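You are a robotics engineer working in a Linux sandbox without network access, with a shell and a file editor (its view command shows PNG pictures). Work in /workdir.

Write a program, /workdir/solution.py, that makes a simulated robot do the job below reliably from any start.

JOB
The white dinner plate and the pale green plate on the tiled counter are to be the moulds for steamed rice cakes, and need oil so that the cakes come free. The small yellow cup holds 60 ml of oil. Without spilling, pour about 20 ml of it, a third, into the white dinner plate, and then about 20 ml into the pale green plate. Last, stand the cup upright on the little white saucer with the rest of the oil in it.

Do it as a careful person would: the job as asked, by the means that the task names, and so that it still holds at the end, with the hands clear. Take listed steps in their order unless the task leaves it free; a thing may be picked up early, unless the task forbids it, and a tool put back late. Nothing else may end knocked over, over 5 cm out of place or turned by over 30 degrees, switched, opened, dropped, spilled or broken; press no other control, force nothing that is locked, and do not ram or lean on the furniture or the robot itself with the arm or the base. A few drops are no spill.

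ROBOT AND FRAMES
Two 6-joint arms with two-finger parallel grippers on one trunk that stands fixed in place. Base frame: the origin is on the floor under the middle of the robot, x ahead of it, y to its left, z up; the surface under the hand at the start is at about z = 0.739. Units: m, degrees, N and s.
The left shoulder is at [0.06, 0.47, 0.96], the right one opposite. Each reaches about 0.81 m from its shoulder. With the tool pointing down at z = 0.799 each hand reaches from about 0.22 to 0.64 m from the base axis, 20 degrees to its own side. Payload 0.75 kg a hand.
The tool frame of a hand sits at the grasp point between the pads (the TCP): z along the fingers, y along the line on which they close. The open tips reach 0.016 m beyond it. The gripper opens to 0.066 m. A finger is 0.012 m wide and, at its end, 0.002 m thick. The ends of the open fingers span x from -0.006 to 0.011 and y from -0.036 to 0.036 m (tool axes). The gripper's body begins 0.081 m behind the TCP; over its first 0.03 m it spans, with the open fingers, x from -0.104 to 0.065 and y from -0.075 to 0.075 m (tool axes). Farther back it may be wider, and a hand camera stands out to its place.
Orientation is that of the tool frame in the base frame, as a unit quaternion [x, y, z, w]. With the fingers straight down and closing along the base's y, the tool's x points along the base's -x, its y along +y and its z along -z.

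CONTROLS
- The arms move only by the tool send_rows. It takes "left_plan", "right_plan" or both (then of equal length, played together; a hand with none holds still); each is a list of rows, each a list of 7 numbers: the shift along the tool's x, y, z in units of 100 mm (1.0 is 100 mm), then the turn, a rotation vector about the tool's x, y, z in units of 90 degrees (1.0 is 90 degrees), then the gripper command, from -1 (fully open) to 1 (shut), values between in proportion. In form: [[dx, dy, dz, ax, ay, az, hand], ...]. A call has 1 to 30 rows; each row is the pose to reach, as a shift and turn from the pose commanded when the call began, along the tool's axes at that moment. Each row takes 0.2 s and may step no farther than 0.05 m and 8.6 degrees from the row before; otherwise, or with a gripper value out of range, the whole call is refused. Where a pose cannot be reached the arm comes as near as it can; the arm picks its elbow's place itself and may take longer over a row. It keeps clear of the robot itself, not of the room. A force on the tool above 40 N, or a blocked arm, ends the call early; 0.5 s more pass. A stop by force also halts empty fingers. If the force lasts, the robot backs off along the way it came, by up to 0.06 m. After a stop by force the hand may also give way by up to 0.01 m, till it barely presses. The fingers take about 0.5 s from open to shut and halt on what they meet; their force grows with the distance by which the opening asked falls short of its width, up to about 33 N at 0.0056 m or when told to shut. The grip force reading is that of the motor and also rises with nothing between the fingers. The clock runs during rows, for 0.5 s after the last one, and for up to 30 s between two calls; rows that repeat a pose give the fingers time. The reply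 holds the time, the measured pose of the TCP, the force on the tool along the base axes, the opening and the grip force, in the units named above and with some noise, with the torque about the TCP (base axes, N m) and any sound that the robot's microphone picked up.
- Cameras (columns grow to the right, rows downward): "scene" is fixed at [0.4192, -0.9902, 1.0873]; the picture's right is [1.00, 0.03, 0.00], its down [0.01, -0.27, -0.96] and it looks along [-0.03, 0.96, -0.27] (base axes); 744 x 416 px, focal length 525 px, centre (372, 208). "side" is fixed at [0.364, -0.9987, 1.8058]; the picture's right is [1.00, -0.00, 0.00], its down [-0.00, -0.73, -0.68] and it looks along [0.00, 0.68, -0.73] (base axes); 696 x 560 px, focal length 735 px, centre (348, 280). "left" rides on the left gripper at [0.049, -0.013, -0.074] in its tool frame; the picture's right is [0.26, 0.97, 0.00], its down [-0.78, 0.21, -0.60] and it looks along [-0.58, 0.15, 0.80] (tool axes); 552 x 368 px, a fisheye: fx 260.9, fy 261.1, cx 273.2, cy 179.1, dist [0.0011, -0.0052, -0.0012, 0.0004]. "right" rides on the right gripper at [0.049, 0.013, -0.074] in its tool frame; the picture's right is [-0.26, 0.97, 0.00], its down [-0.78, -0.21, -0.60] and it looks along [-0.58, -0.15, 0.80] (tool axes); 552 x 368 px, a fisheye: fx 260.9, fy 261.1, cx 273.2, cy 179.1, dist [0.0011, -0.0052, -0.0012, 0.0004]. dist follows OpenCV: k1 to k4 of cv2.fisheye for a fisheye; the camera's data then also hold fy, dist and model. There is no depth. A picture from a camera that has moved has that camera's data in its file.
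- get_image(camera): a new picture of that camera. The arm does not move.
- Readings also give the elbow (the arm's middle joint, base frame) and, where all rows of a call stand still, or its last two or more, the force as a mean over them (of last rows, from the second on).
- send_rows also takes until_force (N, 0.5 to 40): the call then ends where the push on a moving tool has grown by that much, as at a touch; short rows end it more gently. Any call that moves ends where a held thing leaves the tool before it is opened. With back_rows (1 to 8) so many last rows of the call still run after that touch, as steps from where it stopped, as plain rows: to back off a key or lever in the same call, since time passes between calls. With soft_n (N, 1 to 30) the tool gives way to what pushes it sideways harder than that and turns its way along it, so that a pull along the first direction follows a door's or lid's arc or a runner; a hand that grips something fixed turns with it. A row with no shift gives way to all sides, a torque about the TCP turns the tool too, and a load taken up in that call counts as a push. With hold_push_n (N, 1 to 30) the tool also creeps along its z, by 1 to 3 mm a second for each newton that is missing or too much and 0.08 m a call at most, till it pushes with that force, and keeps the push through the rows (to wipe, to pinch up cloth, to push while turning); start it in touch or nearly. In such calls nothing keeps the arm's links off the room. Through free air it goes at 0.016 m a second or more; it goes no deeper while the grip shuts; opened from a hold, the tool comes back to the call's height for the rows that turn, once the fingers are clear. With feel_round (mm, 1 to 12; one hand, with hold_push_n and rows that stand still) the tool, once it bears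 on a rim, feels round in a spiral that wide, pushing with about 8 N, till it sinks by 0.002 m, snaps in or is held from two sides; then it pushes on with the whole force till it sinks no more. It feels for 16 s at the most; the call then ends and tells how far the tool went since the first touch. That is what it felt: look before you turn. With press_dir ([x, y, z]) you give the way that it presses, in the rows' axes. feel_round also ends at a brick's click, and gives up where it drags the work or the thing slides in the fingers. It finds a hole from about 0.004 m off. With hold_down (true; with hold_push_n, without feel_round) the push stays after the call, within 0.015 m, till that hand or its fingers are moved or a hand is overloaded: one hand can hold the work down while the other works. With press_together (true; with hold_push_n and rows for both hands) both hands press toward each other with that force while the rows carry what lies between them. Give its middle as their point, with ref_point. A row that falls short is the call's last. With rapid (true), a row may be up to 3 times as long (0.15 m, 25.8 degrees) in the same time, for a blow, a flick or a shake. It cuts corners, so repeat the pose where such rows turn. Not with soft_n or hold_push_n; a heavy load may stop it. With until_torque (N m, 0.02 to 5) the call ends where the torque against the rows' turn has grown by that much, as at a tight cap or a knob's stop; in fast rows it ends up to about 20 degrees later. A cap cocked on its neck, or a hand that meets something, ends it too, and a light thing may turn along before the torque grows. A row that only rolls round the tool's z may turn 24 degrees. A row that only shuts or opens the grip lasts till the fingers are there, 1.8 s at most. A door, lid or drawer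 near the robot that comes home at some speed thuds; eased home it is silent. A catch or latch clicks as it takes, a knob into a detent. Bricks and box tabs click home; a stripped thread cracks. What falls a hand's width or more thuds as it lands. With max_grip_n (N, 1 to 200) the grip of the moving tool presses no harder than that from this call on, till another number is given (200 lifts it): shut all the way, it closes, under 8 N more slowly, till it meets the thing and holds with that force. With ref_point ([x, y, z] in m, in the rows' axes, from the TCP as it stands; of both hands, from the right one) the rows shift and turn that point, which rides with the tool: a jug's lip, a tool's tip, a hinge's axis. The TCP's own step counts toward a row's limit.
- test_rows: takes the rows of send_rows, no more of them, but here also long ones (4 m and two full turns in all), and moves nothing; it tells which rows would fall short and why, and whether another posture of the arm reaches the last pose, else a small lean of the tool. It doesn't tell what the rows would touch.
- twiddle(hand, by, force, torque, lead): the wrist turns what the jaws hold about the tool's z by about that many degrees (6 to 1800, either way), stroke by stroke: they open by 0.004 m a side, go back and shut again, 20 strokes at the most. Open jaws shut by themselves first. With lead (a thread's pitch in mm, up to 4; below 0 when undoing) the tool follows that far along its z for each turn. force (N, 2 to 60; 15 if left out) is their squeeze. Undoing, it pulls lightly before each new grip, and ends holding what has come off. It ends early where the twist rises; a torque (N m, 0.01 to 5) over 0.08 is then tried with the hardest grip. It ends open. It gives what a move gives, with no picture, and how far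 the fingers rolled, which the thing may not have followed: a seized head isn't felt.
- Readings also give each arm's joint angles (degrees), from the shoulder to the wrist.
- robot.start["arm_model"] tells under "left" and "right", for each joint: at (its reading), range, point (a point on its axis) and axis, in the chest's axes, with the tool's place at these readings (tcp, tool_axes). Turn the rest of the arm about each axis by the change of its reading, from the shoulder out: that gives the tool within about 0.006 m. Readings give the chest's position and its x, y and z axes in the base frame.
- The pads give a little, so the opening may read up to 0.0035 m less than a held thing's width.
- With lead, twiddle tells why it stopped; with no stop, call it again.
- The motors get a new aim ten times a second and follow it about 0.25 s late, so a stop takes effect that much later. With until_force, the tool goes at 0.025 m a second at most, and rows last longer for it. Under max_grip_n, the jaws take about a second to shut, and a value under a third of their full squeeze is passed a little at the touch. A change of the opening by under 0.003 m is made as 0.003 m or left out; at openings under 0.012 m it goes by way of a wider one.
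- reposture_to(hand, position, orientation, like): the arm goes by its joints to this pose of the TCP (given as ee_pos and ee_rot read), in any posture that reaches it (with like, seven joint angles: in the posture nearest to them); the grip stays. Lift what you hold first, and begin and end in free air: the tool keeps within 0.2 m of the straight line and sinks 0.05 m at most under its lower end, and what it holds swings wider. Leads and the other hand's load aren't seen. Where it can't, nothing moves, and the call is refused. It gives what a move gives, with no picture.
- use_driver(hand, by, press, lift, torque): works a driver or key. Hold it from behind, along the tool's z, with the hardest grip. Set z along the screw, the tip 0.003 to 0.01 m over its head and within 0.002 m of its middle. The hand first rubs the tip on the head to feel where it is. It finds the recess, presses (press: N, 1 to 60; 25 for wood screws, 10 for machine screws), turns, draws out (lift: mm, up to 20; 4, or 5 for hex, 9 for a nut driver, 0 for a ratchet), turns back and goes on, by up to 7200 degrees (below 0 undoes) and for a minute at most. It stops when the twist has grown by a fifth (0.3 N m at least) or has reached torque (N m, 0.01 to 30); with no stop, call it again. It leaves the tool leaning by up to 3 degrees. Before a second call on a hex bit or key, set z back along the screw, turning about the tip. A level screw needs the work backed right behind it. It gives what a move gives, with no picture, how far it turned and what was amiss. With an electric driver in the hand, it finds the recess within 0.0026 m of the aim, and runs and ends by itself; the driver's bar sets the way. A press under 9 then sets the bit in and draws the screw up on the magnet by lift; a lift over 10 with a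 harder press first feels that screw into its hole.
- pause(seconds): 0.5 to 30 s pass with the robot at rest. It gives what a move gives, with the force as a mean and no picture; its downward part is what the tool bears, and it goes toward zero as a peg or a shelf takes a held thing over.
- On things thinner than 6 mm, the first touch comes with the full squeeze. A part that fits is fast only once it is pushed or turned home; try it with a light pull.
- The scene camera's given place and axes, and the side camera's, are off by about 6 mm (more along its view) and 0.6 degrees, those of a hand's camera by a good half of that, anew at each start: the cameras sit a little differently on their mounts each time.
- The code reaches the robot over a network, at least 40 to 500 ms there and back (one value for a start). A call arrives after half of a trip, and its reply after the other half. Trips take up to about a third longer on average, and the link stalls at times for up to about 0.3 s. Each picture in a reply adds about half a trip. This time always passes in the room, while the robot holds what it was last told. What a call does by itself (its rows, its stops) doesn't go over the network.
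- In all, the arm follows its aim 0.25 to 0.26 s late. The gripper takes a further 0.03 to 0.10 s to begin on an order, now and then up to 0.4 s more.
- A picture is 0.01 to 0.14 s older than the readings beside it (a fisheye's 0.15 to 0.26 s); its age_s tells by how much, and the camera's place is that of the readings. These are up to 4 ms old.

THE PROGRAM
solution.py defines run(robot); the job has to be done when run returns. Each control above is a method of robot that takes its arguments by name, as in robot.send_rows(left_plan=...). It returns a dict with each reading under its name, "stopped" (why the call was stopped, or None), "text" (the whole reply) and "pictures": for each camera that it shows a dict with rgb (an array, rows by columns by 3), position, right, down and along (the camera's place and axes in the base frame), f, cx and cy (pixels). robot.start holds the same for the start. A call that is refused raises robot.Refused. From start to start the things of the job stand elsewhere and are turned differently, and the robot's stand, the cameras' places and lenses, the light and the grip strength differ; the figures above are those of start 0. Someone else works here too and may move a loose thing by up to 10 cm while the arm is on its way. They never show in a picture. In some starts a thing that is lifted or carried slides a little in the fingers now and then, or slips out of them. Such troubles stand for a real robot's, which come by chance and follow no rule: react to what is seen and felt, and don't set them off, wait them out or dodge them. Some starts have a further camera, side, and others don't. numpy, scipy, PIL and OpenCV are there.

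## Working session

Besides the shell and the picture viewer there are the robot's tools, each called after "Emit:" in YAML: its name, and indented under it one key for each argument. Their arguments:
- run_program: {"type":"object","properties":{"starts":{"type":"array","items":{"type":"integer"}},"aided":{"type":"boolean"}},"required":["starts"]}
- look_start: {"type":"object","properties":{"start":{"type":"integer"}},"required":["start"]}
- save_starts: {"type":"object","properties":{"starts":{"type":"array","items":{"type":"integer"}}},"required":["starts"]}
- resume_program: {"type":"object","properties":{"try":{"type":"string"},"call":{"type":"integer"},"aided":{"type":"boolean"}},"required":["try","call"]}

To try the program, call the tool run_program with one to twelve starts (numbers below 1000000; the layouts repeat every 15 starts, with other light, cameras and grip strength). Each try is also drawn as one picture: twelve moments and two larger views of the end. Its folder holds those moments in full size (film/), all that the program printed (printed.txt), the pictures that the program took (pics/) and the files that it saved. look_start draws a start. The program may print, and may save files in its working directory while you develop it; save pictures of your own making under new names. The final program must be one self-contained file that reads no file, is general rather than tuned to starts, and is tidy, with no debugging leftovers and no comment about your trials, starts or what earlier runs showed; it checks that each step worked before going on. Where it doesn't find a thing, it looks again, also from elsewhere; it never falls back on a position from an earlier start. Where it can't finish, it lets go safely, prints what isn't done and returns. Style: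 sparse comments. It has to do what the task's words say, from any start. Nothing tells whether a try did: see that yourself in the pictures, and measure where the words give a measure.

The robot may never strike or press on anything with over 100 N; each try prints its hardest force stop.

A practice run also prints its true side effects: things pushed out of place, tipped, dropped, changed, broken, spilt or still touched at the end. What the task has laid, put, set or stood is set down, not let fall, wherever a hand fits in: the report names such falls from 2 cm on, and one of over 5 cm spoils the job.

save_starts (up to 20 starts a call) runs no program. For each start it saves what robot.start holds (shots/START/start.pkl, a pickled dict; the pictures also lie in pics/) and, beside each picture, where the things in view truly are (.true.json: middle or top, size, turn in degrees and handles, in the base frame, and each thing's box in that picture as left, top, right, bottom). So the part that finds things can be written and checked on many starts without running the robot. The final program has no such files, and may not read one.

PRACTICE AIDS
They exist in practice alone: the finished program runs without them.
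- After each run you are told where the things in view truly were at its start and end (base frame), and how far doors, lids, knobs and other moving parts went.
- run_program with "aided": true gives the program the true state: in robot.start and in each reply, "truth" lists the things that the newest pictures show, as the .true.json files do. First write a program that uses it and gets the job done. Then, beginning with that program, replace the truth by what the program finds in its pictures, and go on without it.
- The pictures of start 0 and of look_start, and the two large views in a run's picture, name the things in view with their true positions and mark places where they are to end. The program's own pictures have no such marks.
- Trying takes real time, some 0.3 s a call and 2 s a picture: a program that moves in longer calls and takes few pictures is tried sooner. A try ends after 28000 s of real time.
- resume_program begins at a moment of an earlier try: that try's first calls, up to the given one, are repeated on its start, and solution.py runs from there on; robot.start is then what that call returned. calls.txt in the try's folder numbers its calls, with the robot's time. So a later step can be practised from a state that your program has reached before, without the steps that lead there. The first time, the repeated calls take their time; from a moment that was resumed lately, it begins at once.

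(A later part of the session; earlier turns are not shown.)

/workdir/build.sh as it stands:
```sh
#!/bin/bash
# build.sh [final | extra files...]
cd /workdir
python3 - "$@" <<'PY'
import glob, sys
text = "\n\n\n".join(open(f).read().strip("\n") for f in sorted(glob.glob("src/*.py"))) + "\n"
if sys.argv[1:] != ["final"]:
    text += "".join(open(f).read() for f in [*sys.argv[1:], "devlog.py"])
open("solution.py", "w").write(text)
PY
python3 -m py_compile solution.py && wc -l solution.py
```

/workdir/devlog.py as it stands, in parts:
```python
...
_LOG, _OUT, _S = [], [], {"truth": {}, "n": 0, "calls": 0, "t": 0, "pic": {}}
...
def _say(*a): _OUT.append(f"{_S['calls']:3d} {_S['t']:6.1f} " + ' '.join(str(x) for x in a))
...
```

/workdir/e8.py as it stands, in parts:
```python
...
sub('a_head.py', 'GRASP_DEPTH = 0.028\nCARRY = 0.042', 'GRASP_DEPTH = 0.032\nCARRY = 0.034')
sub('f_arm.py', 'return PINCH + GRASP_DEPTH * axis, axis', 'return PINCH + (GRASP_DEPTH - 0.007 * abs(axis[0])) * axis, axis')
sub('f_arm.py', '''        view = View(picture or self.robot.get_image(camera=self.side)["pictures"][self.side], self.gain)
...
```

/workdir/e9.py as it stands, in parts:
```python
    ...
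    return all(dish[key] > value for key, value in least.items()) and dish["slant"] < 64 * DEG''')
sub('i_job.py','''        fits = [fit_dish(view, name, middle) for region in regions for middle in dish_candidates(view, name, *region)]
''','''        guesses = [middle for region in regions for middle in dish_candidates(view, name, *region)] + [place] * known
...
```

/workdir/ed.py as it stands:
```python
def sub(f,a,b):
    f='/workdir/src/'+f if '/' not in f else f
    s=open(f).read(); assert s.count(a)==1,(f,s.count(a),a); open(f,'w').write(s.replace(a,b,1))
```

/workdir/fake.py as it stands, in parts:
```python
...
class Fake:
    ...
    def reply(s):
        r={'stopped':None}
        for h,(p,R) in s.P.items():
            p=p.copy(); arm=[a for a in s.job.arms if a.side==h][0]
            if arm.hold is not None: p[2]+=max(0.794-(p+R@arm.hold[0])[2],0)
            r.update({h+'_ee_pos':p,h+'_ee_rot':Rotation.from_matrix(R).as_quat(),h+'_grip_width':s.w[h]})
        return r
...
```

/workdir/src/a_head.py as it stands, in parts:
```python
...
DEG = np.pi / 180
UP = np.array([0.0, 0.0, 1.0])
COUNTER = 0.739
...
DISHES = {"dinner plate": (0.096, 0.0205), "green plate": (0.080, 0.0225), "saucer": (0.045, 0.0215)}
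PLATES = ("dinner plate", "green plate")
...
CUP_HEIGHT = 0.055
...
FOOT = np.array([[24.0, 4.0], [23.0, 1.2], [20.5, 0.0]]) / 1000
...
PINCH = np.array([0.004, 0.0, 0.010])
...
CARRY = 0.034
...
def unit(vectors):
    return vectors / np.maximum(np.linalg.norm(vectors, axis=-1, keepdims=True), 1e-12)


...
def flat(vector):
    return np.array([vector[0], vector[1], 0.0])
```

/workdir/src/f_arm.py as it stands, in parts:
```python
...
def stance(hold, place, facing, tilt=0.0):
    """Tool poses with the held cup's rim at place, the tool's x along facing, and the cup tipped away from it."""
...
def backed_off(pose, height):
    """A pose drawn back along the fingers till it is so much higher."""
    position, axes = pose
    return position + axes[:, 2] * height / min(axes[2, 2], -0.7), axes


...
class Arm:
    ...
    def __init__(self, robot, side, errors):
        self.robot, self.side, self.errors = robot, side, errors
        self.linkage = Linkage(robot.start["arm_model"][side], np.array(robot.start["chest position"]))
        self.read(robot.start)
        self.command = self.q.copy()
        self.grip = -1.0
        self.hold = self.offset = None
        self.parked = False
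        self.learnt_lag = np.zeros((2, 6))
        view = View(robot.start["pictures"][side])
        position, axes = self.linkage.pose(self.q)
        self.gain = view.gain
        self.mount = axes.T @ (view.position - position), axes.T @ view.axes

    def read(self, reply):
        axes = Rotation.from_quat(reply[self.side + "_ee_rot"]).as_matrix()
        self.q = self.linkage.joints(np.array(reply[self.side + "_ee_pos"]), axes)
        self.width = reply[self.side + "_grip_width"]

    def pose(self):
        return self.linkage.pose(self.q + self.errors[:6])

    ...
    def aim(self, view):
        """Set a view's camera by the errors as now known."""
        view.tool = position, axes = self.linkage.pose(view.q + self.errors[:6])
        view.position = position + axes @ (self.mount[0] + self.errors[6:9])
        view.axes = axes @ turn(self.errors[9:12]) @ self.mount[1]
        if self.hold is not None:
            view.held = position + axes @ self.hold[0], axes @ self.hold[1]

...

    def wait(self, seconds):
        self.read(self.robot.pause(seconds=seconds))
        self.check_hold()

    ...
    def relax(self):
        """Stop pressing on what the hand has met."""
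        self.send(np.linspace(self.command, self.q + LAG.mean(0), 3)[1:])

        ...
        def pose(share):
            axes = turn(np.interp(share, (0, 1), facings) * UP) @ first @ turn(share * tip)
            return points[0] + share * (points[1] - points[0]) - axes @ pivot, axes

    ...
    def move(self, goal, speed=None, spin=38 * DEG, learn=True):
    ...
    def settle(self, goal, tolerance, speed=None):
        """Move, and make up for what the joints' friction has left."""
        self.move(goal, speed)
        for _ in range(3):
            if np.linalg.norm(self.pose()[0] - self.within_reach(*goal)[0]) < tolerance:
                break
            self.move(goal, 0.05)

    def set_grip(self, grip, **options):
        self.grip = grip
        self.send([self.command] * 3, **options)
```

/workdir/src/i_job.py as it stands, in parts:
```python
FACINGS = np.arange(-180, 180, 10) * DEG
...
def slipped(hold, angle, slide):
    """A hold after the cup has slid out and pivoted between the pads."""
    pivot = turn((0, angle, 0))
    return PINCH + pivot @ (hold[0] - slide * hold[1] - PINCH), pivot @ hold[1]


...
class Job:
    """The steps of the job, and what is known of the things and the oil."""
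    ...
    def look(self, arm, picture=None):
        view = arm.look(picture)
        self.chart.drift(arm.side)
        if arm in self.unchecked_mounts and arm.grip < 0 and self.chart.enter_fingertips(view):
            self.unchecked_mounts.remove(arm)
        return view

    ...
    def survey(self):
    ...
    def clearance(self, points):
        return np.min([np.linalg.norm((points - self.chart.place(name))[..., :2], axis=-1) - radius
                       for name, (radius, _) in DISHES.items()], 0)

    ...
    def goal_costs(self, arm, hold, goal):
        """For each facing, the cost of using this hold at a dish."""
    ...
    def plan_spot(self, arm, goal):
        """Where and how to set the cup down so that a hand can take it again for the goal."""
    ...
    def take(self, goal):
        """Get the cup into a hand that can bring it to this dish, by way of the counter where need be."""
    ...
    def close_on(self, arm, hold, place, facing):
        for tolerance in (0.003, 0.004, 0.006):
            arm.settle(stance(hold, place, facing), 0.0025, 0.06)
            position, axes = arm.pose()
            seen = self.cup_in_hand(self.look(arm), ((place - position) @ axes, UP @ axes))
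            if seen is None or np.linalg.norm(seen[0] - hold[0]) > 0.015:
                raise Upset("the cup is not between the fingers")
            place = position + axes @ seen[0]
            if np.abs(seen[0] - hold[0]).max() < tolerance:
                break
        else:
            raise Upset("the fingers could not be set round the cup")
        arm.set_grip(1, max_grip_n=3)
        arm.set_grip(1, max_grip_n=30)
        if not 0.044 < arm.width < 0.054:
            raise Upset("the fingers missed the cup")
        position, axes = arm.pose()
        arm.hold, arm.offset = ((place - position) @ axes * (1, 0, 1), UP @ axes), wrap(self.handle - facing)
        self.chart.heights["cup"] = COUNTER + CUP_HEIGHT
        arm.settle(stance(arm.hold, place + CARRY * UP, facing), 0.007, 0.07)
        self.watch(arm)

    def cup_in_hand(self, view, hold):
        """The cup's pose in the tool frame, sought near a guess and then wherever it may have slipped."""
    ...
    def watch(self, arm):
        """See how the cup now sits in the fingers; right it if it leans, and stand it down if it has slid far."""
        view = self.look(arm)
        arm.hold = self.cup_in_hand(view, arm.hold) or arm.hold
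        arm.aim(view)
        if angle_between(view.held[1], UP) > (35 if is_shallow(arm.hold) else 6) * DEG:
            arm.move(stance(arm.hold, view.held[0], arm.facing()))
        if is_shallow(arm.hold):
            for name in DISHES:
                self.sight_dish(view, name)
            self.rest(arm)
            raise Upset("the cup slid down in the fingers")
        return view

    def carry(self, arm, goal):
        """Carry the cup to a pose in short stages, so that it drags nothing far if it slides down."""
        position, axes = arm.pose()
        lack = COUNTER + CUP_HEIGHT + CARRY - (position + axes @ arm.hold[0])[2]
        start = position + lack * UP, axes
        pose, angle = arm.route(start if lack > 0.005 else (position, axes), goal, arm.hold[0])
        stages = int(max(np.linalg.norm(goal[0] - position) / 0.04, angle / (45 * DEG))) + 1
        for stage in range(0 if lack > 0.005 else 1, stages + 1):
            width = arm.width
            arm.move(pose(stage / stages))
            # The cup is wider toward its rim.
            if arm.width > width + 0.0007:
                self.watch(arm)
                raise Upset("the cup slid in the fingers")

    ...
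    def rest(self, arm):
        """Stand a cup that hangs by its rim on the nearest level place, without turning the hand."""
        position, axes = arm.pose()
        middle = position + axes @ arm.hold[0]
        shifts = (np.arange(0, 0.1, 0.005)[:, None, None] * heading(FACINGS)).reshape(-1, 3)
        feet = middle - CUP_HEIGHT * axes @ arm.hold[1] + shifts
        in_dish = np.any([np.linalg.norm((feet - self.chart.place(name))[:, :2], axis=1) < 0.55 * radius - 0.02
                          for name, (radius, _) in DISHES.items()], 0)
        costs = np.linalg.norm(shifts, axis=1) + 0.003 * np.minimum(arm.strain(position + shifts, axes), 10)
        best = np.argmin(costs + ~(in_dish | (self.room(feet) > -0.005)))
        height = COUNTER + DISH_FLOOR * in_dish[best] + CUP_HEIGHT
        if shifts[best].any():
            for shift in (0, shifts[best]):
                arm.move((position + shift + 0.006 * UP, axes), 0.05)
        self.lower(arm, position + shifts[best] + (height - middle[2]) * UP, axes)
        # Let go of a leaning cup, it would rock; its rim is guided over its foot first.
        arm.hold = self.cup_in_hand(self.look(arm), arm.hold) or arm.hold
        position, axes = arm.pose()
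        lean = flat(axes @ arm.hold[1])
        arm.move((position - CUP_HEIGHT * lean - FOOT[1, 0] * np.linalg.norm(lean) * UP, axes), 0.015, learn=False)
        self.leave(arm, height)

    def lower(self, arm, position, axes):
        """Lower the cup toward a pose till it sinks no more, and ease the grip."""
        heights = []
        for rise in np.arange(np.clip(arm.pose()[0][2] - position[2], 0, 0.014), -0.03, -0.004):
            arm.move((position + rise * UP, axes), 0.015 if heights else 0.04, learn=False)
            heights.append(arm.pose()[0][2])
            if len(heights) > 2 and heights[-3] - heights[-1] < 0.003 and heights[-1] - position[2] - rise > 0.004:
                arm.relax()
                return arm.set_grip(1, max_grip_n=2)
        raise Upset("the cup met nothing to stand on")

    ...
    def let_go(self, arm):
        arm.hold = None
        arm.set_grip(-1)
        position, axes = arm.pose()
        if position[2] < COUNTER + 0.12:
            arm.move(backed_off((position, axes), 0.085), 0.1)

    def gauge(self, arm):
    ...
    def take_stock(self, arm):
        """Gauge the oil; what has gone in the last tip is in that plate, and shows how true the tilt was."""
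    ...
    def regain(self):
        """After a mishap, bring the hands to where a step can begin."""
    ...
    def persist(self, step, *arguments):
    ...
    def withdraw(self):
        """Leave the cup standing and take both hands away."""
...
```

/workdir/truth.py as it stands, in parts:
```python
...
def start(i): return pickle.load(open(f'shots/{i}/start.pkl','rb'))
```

```bash
cd /workdir && cat > e10.py <<'E'
from ed import sub
sub('f_arm.py','''        self.read(robot.start)
        self.command''','''        self.snug_width = np.inf
        self.read(robot.start)
        self.command''')
sub('f_arm.py','''        self.width = reply[self.side + "_grip_width"]
''','''        self.width = reply[self.side + "_grip_width"]
        self.snug_width = min(self.snug_width, self.width)
''')
sub('f_arm.py','''    def wait(self, seconds):''','''    def feels_slide(self):
        """The cup is wider toward its rim, so the fingers part when it slides down."""
        return self.width > self.snug_width + 0.0007

    def wait(self, seconds):''')
sub('i_job.py','''        self.chart.heights["cup"] = COUNTER + CUP_HEIGHT
        arm.settle(''','''        self.chart.heights["cup"], arm.snug_width = COUNTER + CUP_HEIGHT, arm.width
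        arm.settle(''')
sub('i_job.py','''        arm.hold = self.cup_in_hand(view, arm.hold) or arm.hold
        arm.aim(view)
''','''        arm.hold = self.cup_in_hand(view, arm.hold) or slipped(arm.hold, 0, 0.02 * arm.feels_slide())
        arm.snug_width = arm.width
        arm.aim(view)
''')
sub('i_job.py','''            width = arm.width
            arm.move(pose(stage / stages))
            # The cup is wider toward its rim.
            if arm.width > width + 0.0007:
''','''            arm.move(pose(stage / stages))
            if arm.feels_slide():
''')
sub('i_job.py','''        # Let go of a leaning cup, it would rock; its rim is guided over its foot first.
        arm.hold = self.cup_in_hand(self.look(arm), arm.hold) or arm.hold
        position, axes = arm.pose()
        lean = flat(axes @ arm.hold[1])
        arm.move((position - CUP_HEIGHT * lean - FOOT[1, 0] * np.linalg.norm(lean) * UP, axes), 0.015, learn=False)
        self.leave(arm, height)
''','''        # A leaning cup would rock if let go, so the eased fingers slide down it and guide its rim over its foot.
        arm.set_grip(1, max_grip_n=2)
        arm.hold = self.cup_in_hand(self.look(arm), arm.hold) or arm.hold
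        position, axes = arm.pose()
        lean = flat(axes @ arm.hold[1])
        arm.move((position - CUP_HEIGHT * lean - min(np.linalg.norm(lean), 0.3) * 0.05 * UP, axes), 0.015, learn=False)
        self.leave(arm, height)
''')
sub('i_job.py','''till it sinks no more, and ease the grip."""''','''till it sinks no more."""''')
sub('i_job.py','''                arm.relax()
                return arm.set_grip(1, max_grip_n=2)
''','''                return arm.relax()
''')
sub('i_job.py','''        arm.hold = None
        arm.set_grip(-1)
        position, axes = arm.pose()
        if position[2] < COUNTER + 0.12:
            arm.move(backed_off((position, axes), 0.085), 0.1)
''','''        """Ease the grip, open and draw back. Shut fingers may be in the cup's mouth, so they open fully only then."""
        arm.hold = None
        if arm.grip > 0:
            arm.set_grip(1, max_grip_n=2)
        arm.set_grip(-1 if arm.width > 0.043 else 0.7 - arm.width / 0.033)
        if arm.pose()[0][2] < COUNTER + 0.12:
            arm.move(backed_off(arm.pose(), 0.085), 0.1)
        if arm.grip > -1:
            arm.set_grip(-1)
''')
E
python3 e10.py && cat > exp_slide.py <<'E'


# ---- experiment: put the cup in a shallow, leaning hold without a fall, to exercise the recovery ----
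def run(robot):
    job = Job(robot)
    job.survey()
    rng = np.random.default_rng(int(np.asarray(robot.start['pictures']['scene']['rgb']).sum()) % 100000)
    out = []
    def true(): t = _S['truth']['small cup']; return t.get('tilt')
    leave = job.leave
    def leaving(arm, height): out[-1] += f' guided {true()}'; leave(arm, height); out[-1] += f' end {true()}'
    for where in ('counter', 'counter', rng.choice(PLATES), 'counter', rng.choice(['saucer', 'dinner plate'])):
        arm = None
        def prepare():
            nonlocal arm
            arm = job.take(where if where != 'counter' else 'dinner plate'); job.take_stock(arm)
        job.persist(prepare)
        out.append(f'{where} oil {job.oil:.1f}')
        try:
            if job.clearance(arm.pose()[0]) < 0.04:
                spot, facing = job.plan_spot(arm, None); job.carry(arm, stance(arm.hold, spot + CARRY * UP, facing))
            position, axes = arm.pose(); place = flat(position + axes @ arm.hold[0]) + (COUNTER + CUP_HEIGHT) * UP
            facing = arm.facing()
            job.lower(arm, *stance(arm.hold, place, facing))
            hold, arm.hold = arm.hold, None
            arm.set_grip(1, max_grip_n=2); arm.set_grip(-0.75)
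            slide = rng.uniform(0.02, 0.029) if where == 'counter' else 0.02
            position, axes = arm.pose(); arm.settle((position + slide * UP, axes), 0.002, 0.03)
            arm.set_grip(1, max_grip_n=3); arm.set_grip(1, max_grip_n=30)
            arm.hold = job.cup_in_hand(job.look(arm), slipped(hold, 0, slide))
            tilt = rng.uniform(10, 15) * DEG * (-1 if np.cos(arm.offset) > 0 else 1)
            if where != 'counter':
                best = FACINGS[np.argmin(job.goal_costs(arm, arm.hold, where) + 0.05 * (1 - np.cos(FACINGS - facing)))]
                arm.move(stance(arm.hold, place + CARRY * UP, facing), 0.05)
                middle = job.chart.place(where); d = DISHES[where][0] + rng.uniform(-0.03, 0.012)
                place = flat(middle) + d * unit(flat(place - middle)) + (COUNTER + CUP_HEIGHT + 0.02) * UP
                arm.move(stance(arm.hold, place + 0.014 * UP, best)); facing = best; tilt *= 0.5
                out[-1] += f' d {d * 1e3:.0f}'
            else: arm.move(stance(arm.hold, place + 0.008 * UP, facing), 0.03)
            arm.move(stance(arm.hold, place + 0.006 * UP, facing, tilt), 0.03, 10 * DEG)
            _say('EMULATE', where)
            out[-1] += f' depth {(arm.hold[0] - PINCH) @ arm.hold[1] * 1e3:.0f} tilt {true()}'
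            job.leave = leaving
            job.watch(arm)
        except Upset as e:
            if 'slid down' not in str(e): out[-1] += f' [{e}]'
            job.leave = leave
            job.regain()
    arm = job.take('dinner plate'); job.take_stock(arm); job.withdraw()
    print('\n'.join(out), '\noil', job.oil)
E
./build.sh exp_slide.py; timeout 500 python3 fake.py 2>&1 | cut -d'|' -f2 | tail -15 | tr '\n' ';'
```

```text
1538 solution.py
 rows 630 calls 95 bend 34 jump 13 cpu 2.2  ; rows 581 calls 88 bend 36 jump 11 cpu 2.2  ; rows 627 calls 91 bend 22 jump 14 cpu 1.6  ; rows 643 calls 101 bend 35 jump 10 cpu 2.3  ; rows 749 calls 109 bend 34 jump 13 cpu 2.9  ; rows 573 calls 91 bend 46 jump 11 cpu 2.2  ; rows 765 calls 116 bend 21 jump 14 cpu 2.0  ; rows 652 calls 92 bend 32 jump 13 cpu 2.5  ; rows 587 calls 90 bend 28 jump 14 cpu 1.6  ; rows 699 calls 96 bend 29 jump 14 cpu 2.5  ; rows 596 calls 92 bend 42 jump 10 cpu 2.0  ; rows 612 calls 95 bend 32 jump 14 cpu 2.1  ; rows 635 calls 92 bend 32 jump 14 cpu 1.8  ; rows 553 calls 87 bend 29 jump 13 cpu 1.7  ; rows 781 calls 111 bend 36 jump 12 cpu 2.8  ;
```

Emit:
run_program:
  starts: [0,7,8,11,12,14]
  aided: true

```text
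start 0: the program ran to its end; ended at 355 s after 262 calls; force stops 0; side effects: spilled 6 ml or g; something was spilt; picture: runs/024_start0/film.png
truly, at the start (base frame, m): small cup middle [0.337, -0.14, 0.767], turned 101.0 degrees; dinner plate middle [0.422, -0.357, 0.749], turned 127.0 degrees; cake plate middle [0.422, 0.204, 0.75], turned -81.0 degrees; dipping saucer middle [0.608, -0.127, 0.75], turned -36.0 degrees; plastic colander middle [0.666, 0.17, 0.774], turned -90.0 degrees; bag of garlic middle [0.689, 0.272, 1.16], turned -90.0 degrees; steel dipper middle [0.752, -0.188, 1.262], turned 0.0 degrees; hand towel middle [0.762, -0.281, 1.187], its own corners [[0.739, -0.235, 1.139], [0.756, -0.346, 1.051], [0.766, -0.278, 1.367], [0.781, -0.236, 1.13]], 19% lying open
truly, at the end (base frame, m): small cup middle [0.379, -0.015, 0.767], turned -51.0 degrees; dinner plate middle [0.422, -0.357, 0.749], turned 127.0 degrees; cake plate middle [0.422, 0.204, 0.75], turned -81.0 degrees; dipping saucer middle [0.608, -0.127, 0.75], turned -36.0 degrees; rice bowl middle [0.562, 0.425, 0.765], turned -60.0 degrees; bag of garlic middle [0.689, 0.272, 1.16], turned -90.0 degrees; infrared hob dial middle [0.41, 0.649, 0.769], turned to 0.0 degrees (shut 0.0, open 180.0); glass pot lid middle [0.695, 0.478, 0.843], turned -90.0 degrees; dish rag middle [0.692, -0.372, 0.763], its own corners [[0.717, -0.283, 0.742], [0.711, -0.419, 0.742], [0.731, -0.432, 0.844], [0.581, -0.3, 0.743]], 43% lying open; small steel pot middle [0.695, 0.478, 0.78], turned -55.0 degrees; plastic colander middle [0.666, 0.17, 0.774], turned -90.0 degrees; kitchen tap spout middle [0.686, -0.66, 0.976], turned to 0.0 degrees (shut -45.0, open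 25.0); hand towel middle [0.762, -0.281, 1.187], its own corners [[0.739, -0.235, 1.139], [0.756, -0.346, 1.051], [0.766, -0.278, 1.367], [0.781, -0.236, 1.13]], 19% lying open; steel dipper middle [0.752, -0.188, 1.262], turned 0.0 degrees
truly, parts that move: kitchen tap spout turns from -45 (shut) to 25 (open) degrees: 0 at the start, 0 to 0 on the way, 0 at the end; infrared hob dial turns from 0 (shut) to 180 (open) degrees: 0 at the start, 0 to 0 on the way, 0 at the end
counter oil 59.0 depth 12 tilt 14 guided 1 end 0
counter oil 59.1 depth 10 tilt 11 guided 0 end 0
dinner plate oil 59.0 [the cup slipped out of the fingers]
counter oil 53.5 depth 16 tilt 11 guided 2 end 0
dinner plate oil 53.5 d 100 depth 13 tilt 7 guided 0 end 0 
oil 53.70458404369414
poured {'dinner plate': 0.0, 'green plate': 0.0} left 53.7 t 354.8 real 1651 ["EXC close_on Upset('the cup slid down in the fingers')", "!! send_rows {'stopped': 'stopped in row 11 (right hand): the held thing left t", "EXC follow Upset('the cup slipped out of the fingers')"]

start 7: the program ran to its end; ended at 574 s after 328 calls; force stops 0; side effects: none; picture: runs/024_start7/film.png
truly, at the start (base frame, m): small cup middle [0.418, -0.025, 0.767], turned 64.0 degrees; dinner plate middle [0.436, -0.226, 0.749], turned 153.0 degrees; cake plate middle [0.435, 0.277, 0.75], turned -160.0 degrees; dipping saucer middle [0.538, 0.0, 0.75], turned -36.0 degrees; plastic colander middle [0.666, 0.27, 0.774], turned -90.0 degrees; bag of garlic middle [0.689, 0.372, 1.16], turned -90.0 degrees
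truly, at the end (base frame, m): small cup middle [0.376, 0.018, 0.767], turned 60.0 degrees; dinner plate middle [0.436, -0.226, 0.749], turned 153.0 degrees; cake plate middle [0.429, 0.281, 0.75], turned -151.0 degrees; dipping saucer middle [0.538, 0.001, 0.75], turned -35.0 degrees; bag of garlic middle [0.689, 0.372, 1.16], turned -90.0 degrees; rice bowl middle [0.562, 0.525, 0.765], turned -60.0 degrees; kitchen tap spout middle [0.686, -0.56, 0.976], turned to 0.0 degrees (shut -45.0, open 25.0); plastic colander middle [0.666, 0.27, 0.774], turned -90.0 degrees; seasoning tub middle [0.62, 0.495, 1.331], turned -90.0 degrees; kitchen tap lever middle [0.679, -0.527, 0.788], turned to 0.0 degrees (shut 0.0, open 50.0); round serving tray middle [0.77, -0.477, 0.99], turned -90.0 degrees; dish rag middle [0.692, -0.271, 0.763], its own corners [[0.717, -0.183, 0.742], [0.711, -0.319, 0.742], [0.732, -0.331, 0.844], [0.581, -0.2, 0.743]], 43% lying open; glass pot lid middle [0.695, 0.578, 0.843], turned -90.0 degrees; tub lid middle [0.62, 0.495, 1.371], turned -90.0 degrees
truly, parts that move: kitchen tap spout turns from -45 (shut) to 25 (open) degrees: 0 at the start, 0 to 0 on the way, 0 at the end; kitchen tap lever turns from 0 (shut) to 50 (open) degrees: 0 at the start, 0 to 0 on the way, 0 at the end
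counter oil 59.4 depth 10 tilt 10 guided 5 end 0
counter oil 59.0 depth 12 tilt 10 guided 5 end 0
green plate oil 59.0 d 79 depth 14 tilt 6 guided 15 end 12
counter oil 57.9 depth 6 tilt 12 guided 9 end 0
saucer oil 58.0 d 19 depth 4 tilt 7 guided 3 end 5 
oil 57.97872395636237
poured {'dinner plate': 0.0, 'green plate': 0.0} left 58.0 t 573.6 real 2483 []

start 8: the program ran to its end; ended at 513 s after 334 calls; force stops 0; side effects: none; picture: runs/024_start8/film.png
truly, at the start (base frame, m): small cup middle [0.409, -0.042, 0.767], turned 118.0 degrees; dinner plate middle [0.423, -0.271, 0.749], turned 59.0 degrees; cake plate middle [0.367, 0.127, 0.75], turned 82.0 degrees; dipping saucer middle [0.58, -0.016, 0.75], turned -153.0 degrees; plastic colander middle [0.666, 0.27, 0.774], turned -90.0 degrees; dish rag middle [0.692, -0.272, 0.763], its own corners [[0.717, -0.183, 0.742], [0.711, -0.319, 0.742], [0.731, -0.332, 0.844], [0.581, -0.2, 0.743]], 43% lying open
truly, at the end (base frame, m): small cup middle [0.343, -0.028, 0.767], turned -142.0 degrees; dinner plate middle [0.423, -0.271, 0.749], turned 59.0 degrees; cake plate middle [0.367, 0.127, 0.75], turned 83.0 degrees; dipping saucer middle [0.58, -0.016, 0.75], turned -153.0 degrees; bag of garlic middle [0.689, 0.372, 1.16], turned -90.0 degrees; rice bowl middle [0.562, 0.525, 0.765], turned -60.0 degrees; kitchen tap spout middle [0.686, -0.56, 0.976], turned to 0.0 degrees (shut -45.0, open 25.0); plastic colander middle [0.666, 0.27, 0.774], turned -90.0 degrees; seasoning tub middle [0.62, 0.495, 1.331], turned -90.0 degrees; kitchen tap lever middle [0.679, -0.527, 0.788], turned to 0.0 degrees (shut 0.0, open 50.0); round serving tray middle [0.77, -0.477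, 0.99], turned -90.0 degrees; dish rag middle [0.692, -0.272, 0.763], its own corners [[0.717, -0.183, 0.742], [0.711, -0.319, 0.742], [0.731, -0.332, 0.844], [0.581, -0.2, 0.743]], 43% lying open; glass pot lid middle [0.695, 0.578, 0.843], turned -90.0 degrees; hand towel middle [0.766, 0.185, 1.158], its own corners [[0.751, 0.249, 1.059], [0.764, 0.117, 1.107], [0.775, 0.128, 1.069], [0.785, 0.245, 1.107]], 17% lying open; tub lid middle [0.62, 0.495, 1.371], turned -90.0 degrees
truly, parts that move: kitchen tap spout turns from -45 (shut) to 25 (open) degrees: 0 at the start, 0 to 0 on the way, 0 at the end; kitchen tap lever turns from 0 (shut) to 50 (open) degrees: 0 at the start, 0 to 0 on the way, 0 at the end
counter oil 58.8 depth 13 tilt 11 guided 0 end 0
counter oil 58.9 depth 1 tilt 11 guided 0 end 0
green plate oil 59.8 d 62 depth 7 tilt 6 guided 1 end 0
counter oil 58.9 depth 13 tilt 12 guided 0 end 0
saucer oil 58.9 d 56 depth 8 tilt 5 guided 0 end 0 
oil 58.86809863877093
poured {'dinner plate': 0.0, 'green plate': 0.0} left 58.9 t 512.8 real 2314 []

start 11: the program ran to its end; ended at 454 s after 274 calls; force stops 0; side effects: none; picture: runs/024_start11/film.png
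truly, at the start (base frame, m): small cup middle [0.446, -0.021, 0.767], turned -98.0 degrees; dinner plate middle [0.421, -0.263, 0.749], turned 77.0 degrees; cake plate middle [0.393, 0.226, 0.75], turned 143.0 degrees; dipping saucer middle [0.612, -0.154, 0.75], turned 91.0 degrees; bag of garlic middle [0.689, 0.322, 1.16], turned -90.0 degrees; plastic colander middle [0.666, 0.22, 0.774], turned -90.0 degrees; hand towel middle [0.766, 0.135, 1.158], its own corners [[0.751, 0.2, 1.059], [0.764, 0.068, 1.107], [0.775, 0.078, 1.069], [0.785, 0.196, 1.107]], 17% lying open; steel dipper middle [0.752, -0.138, 1.262], turned 0.0 degrees
truly, at the end (base frame, m): small cup middle [0.364, -0.017, 0.767], turned -83.0 degrees; dinner plate middle [0.421, -0.265, 0.749], turned 77.0 degrees; cake plate middle [0.393, 0.226, 0.75], turned 143.0 degrees; dipping saucer middle [0.612, -0.154, 0.75], turned 91.0 degrees; bag of garlic middle [0.689, 0.322, 1.16], turned -90.0 degrees; rice bowl middle [0.562, 0.475, 0.765], turned -60.0 degrees; kitchen tap spout middle [0.686, -0.61, 0.976], turned to 0.0 degrees (shut -45.0, open 25.0); seasoning tub middle [0.62, 0.445, 1.331], turned -90.0 degrees; plastic colander middle [0.666, 0.22, 0.774], turned -90.0 degrees; dish rag middle [0.692, -0.321, 0.763], its own corners [[0.717, -0.233, 0.742], [0.711, -0.369, 0.742], [0.732, -0.381, 0.844], [0.581, -0.25, 0.743]], 43% lying open; glass pot lid middle [0.695, 0.528, 0.843], turned -90.0 degrees; infrared hob dial middle [0.41, 0.699, 0.769], turned to 0.0 degrees (shut 0.0, open 180.0); round serving tray middle [0.77, -0.527, 0.99], turned -90.0 degrees; kitchen tap lever middle [0.679, -0.577, 0.788], turned to 0.0 degrees (shut 0.0, open 50.0); hand towel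 middle [0.762, -0.231, 1.187], its own corners [[0.739, -0.185, 1.139], [0.756, -0.296, 1.051], [0.766, -0.228, 1.367], [0.782, -0.186, 1.13]], 19% lying open; small steel pot middle [0.695, 0.528, 0.78], turned -55.0 degrees
truly, parts that move: kitchen tap spout turns from -45 (shut) to 25 (open) degrees: 0 at the start, 0 to 0 on the way, 0 at the end; kitchen tap lever turns from 0 (shut) to 50 (open) degrees: 0 at the start, 0 to 0 on the way, 0 at the end; infrared hob dial turns from 0 (shut) to 180 (open) degrees: 0 at the start, 0 to 0 on the way, 0 at the end
counter oil 59.2 depth 6 tilt 11 guided 0 end 0
counter oil 59.0 depth 5 tilt 12 guided 0 end 0
dinner plate oil 59.2 d 101 depth 14 tilt 5 guided 5 end 2
counter oil 58.1 depth 5 tilt 11 guided 0 end 0
dinner plate oil 58.1 d 101 depth 12 tilt 7 guided 1 end 0 
oil 58.29929748171887
poured {'dinner plate': 0.0, 'green plate': 0.0} left 58.3 t 453.5 real 1903 []

start 12: the program ran to its end; ended at 587 s after 340 calls; force stops 0; side effects: spilled 4 ml or g; something was spilt; picture: runs/024_start12/film.png
truly, at the start (base frame, m): small cup middle [0.4, 0.028, 0.767], turned -143.0 degrees; dinner plate middle [0.416, -0.242, 0.749], turned 159.0 degrees; cake plate middle [0.381, 0.209, 0.75], turned -4.0 degrees; dipping saucer middle [0.573, -0.042, 0.75], turned -2.0 degrees; bag of garlic middle [0.689, 0.372, 1.16], turned -90.0 degrees; plastic colander middle [0.666, 0.27, 0.774], turned -90.0 degrees; hand towel middle [0.766, 0.185, 1.158], its own corners [[0.751, 0.249, 1.059], [0.764, 0.117, 1.107], [0.775, 0.128, 1.069], [0.785, 0.245, 1.107]], 17% lying open; steel dipper middle [0.752, -0.088, 1.262], turned 0.0 degrees
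truly, at the end (base frame, m): small cup middle [0.378, -0.01, 0.767], turned -53.0 degrees; dinner plate middle [0.411, -0.244, 0.749], turned 153.0 degrees; cake plate middle [0.381, 0.208, 0.75], turned -4.0 degrees; dipping saucer middle [0.573, -0.042, 0.75], turned -2.0 degrees; bag of garlic middle [0.689, 0.372, 1.16], turned -90.0 degrees; rice bowl middle [0.562, 0.525, 0.765], turned -60.0 degrees; kitchen tap spout middle [0.686, -0.56, 0.976], turned to 0.0 degrees (shut -45.0, open 25.0); plastic colander middle [0.666, 0.27, 0.774], turned -90.0 degrees; kitchen tap lever middle [0.679, -0.527, 0.788], turned to 0.0 degrees (shut 0.0, open 50.0); round serving tray middle [0.77, -0.477, 0.99], turned -90.0 degrees; dish rag middle [0.692, -0.272, 0.763], its own corners [[0.717, -0.183, 0.742], [0.711, -0.319, 0.742], [0.731, -0.332, 0.844], [0.581, -0.2, 0.743]], 43% lying open; glass pot lid middle [0.695, 0.578, 0.843], turned -90.0 degrees; hand towel middle [0.766, 0.185, 1.158], its own corners [[0.751, 0.249, 1.059], [0.764, 0.117, 1.107], [0.775, 0.128, 1.069], [0.785, 0.245, 1.107]], 17% lying open
truly, parts that move: kitchen tap spout turns from -45 (shut) to 25 (open) degrees: 0 at the start, 0 to 0 on the way, 0 at the end; kitchen tap lever turns from 0 (shut) to 50 (open) degrees: 0 at the start, 0 to 0 on the way, 0 at the end
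counter oil 59.0 [the cup slipped out of the fingers]
counter oil 58.6 depth 5 tilt 14 guided 0 end 0
green plate oil 58.5 d 66 depth 16 tilt 7 guided 0 end 0
counter oil 54.9 depth 10 tilt 14 guided 6 end 0
dinner plate oil 55.1 d 91 depth 12 tilt 10 guided 14 end 0 
oil 54.97031235058105
poured {'dinner plate': 0.0, 'green plate': 0.0} left 55.0 t 586.5 real 2717 ["EXC follow Upset('the cup slipped out of the fingers')", "EXC close_on Upset('the cup slid down in the fingers')", "EXC take Upset('the cup slid in the fingers')"]

start 14: the program ran to its end; ended at 479 s after 308 calls; force stops 0; side effects: none; picture: runs/024_start14/film.png
truly, at the start (base frame, m): small cup middle [0.438, 0.083, 0.767], turned 70.0 degrees; dinner plate middle [0.445, -0.232, 0.749], turned 31.0 degrees; cake plate middle [0.422, 0.25, 0.75], turned 92.0 degrees; dipping saucer middle [0.54, 0.054, 0.75], turned 8.0 degrees; bag of garlic middle [0.689, 0.372, 1.16], turned -90.0 degrees; steel dipper middle [0.752, -0.088, 1.262], turned 0.0 degrees
truly, at the end (base frame, m): small cup middle [0.371, 0.017, 0.767], turned 59.0 degrees; dinner plate middle [0.445, -0.232, 0.749], turned 31.0 degrees; cake plate middle [0.422, 0.25, 0.75], turned 92.0 degrees; dipping saucer middle [0.548, 0.062, 0.75], turned 17.0 degrees; bag of garlic middle [0.689, 0.372, 1.16], turned -90.0 degrees; kitchen tap spout middle [0.686, -0.56, 0.976], turned to 0.0 degrees (shut -45.0, open 25.0); rice bowl middle [0.562, 0.525, 0.765], turned -60.0 degrees; plastic colander middle [0.666, 0.27, 0.774], turned -90.0 degrees; seasoning tub middle [0.62, 0.495, 1.331], turned -90.0 degrees; kitchen tap lever middle [0.679, -0.527, 0.788], turned to 0.0 degrees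 (shut 0.0, open 50.0); round serving tray middle [0.77, -0.477, 0.99], turned -90.0 degrees; dish rag middle [0.692, -0.271, 0.763], its own corners [[0.717, -0.183, 0.742], [0.711, -0.319, 0.742], [0.732, -0.331, 0.844], [0.581, -0.2, 0.743]], 43% lying open; glass pot lid middle [0.695, 0.578, 0.843], turned -90.0 degrees; hand towel middle [0.766, 0.185, 1.158], its own corners [[0.751, 0.25, 1.059], [0.764, 0.118, 1.107], [0.775, 0.128, 1.069], [0.785, 0.246, 1.107]], 17% lying open
truly, parts that move: kitchen tap spout turns from -45 (shut) to 25 (open) degrees: 0 at the start, 0 to 0 on the way, 0 at the end; kitchen tap lever turns from 0 (shut) to 50 (open) degrees: 0 at the start, 0 to 0 on the way, 0 at the end
counter oil 59.3 depth 10 tilt 12 guided 10 end 0
counter oil 59.1 depth 4 tilt 11 guided 3 end 0
dinner plate oil 59.5 d 92 depth 10 tilt 7 guided 0 end 0
counter oil 59.1 depth 6 tilt 11 guided 1 end 0
saucer oil 59.6 d 44 depth 6 tilt 6 guided 1 end 1 
oil 59.31947656649703
poured {'dinner plate': 0.0, 'green plate': 0.0} left 59.3 t 478.6 real 2201 []
```

```bash
cd /workdir && ls && cat build.sh && wc -l src/*.py
```

```text
__pycache__
base.py
build.sh
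cam.py
cv.py
dev.py
devlog.py
e1.py
e10.py
e2.py
e3.py
e4.py
e5.py
e6.py
e7.py
e8.py
e9.py
ed.py
exp1.py
exp2.py
exp3.py
exp_cycles.py
exp_gauge.py
exp_harm.py
exp_move.py
exp_slide.py
exp_slip.py
fake.py
g44.pkl
g45.pkl
gauge_run.py
hb.pkl
hb.py
mm.py
mont.py
obs.pkl
pics
poses.pkl
rl.py
rows.pkl
runs
sets.py
shots
showlog.py
solution.py
src
src_old1
src_old2
src_old3
src_old4
start0
t1.py
t10.py
t11.py
t12.py
t13.py
t14.py
t15.py
t16.py
t17.py
t18.py
t19.py
t2.py
t20.py
t21.py
t22.py
t23.py
t3.py
t30.py
t31.py
t32.py
t33.py
t34.py
t35.py
t36.py
t4.py
t40.py
t41.py
t42.py
t43.py
t44.py
t45.py
t46.py
t5.py
t50.py
t51.py
t6.py
t60.py
t61.py
t62.py
t63.py
t7.py
t8.py
t9.py
tr.sh
truth.py
v
#!/bin/bash
# build.sh [final | extra files...]
cd /workdir
python3 - "$@" <<'PY'
import glob, sys
text = "\n\n\n".join(open(f).read().strip("\n") for f in sorted(glob.glob("src/*.py"))) + "\n"
if sys.argv[1:] != ["final"]:
    text += "".join(open(f).read() for f in [*sys.argv[1:], "devlog.py"])
open("solution.py", "w").write(text)
PY
python3 -m py_compile solution.py && wc -l solution.py
   79 src/a_head.py
  145 src/b_view.py
   84 src/c_dish.py
  152 src/d_cup.py
   44 src/e_kin.py
  216 src/f_arm.py
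  112 src/g_chart.py
   24 src/h_oil.py
  547 src/i_job.py
 1403 total
```

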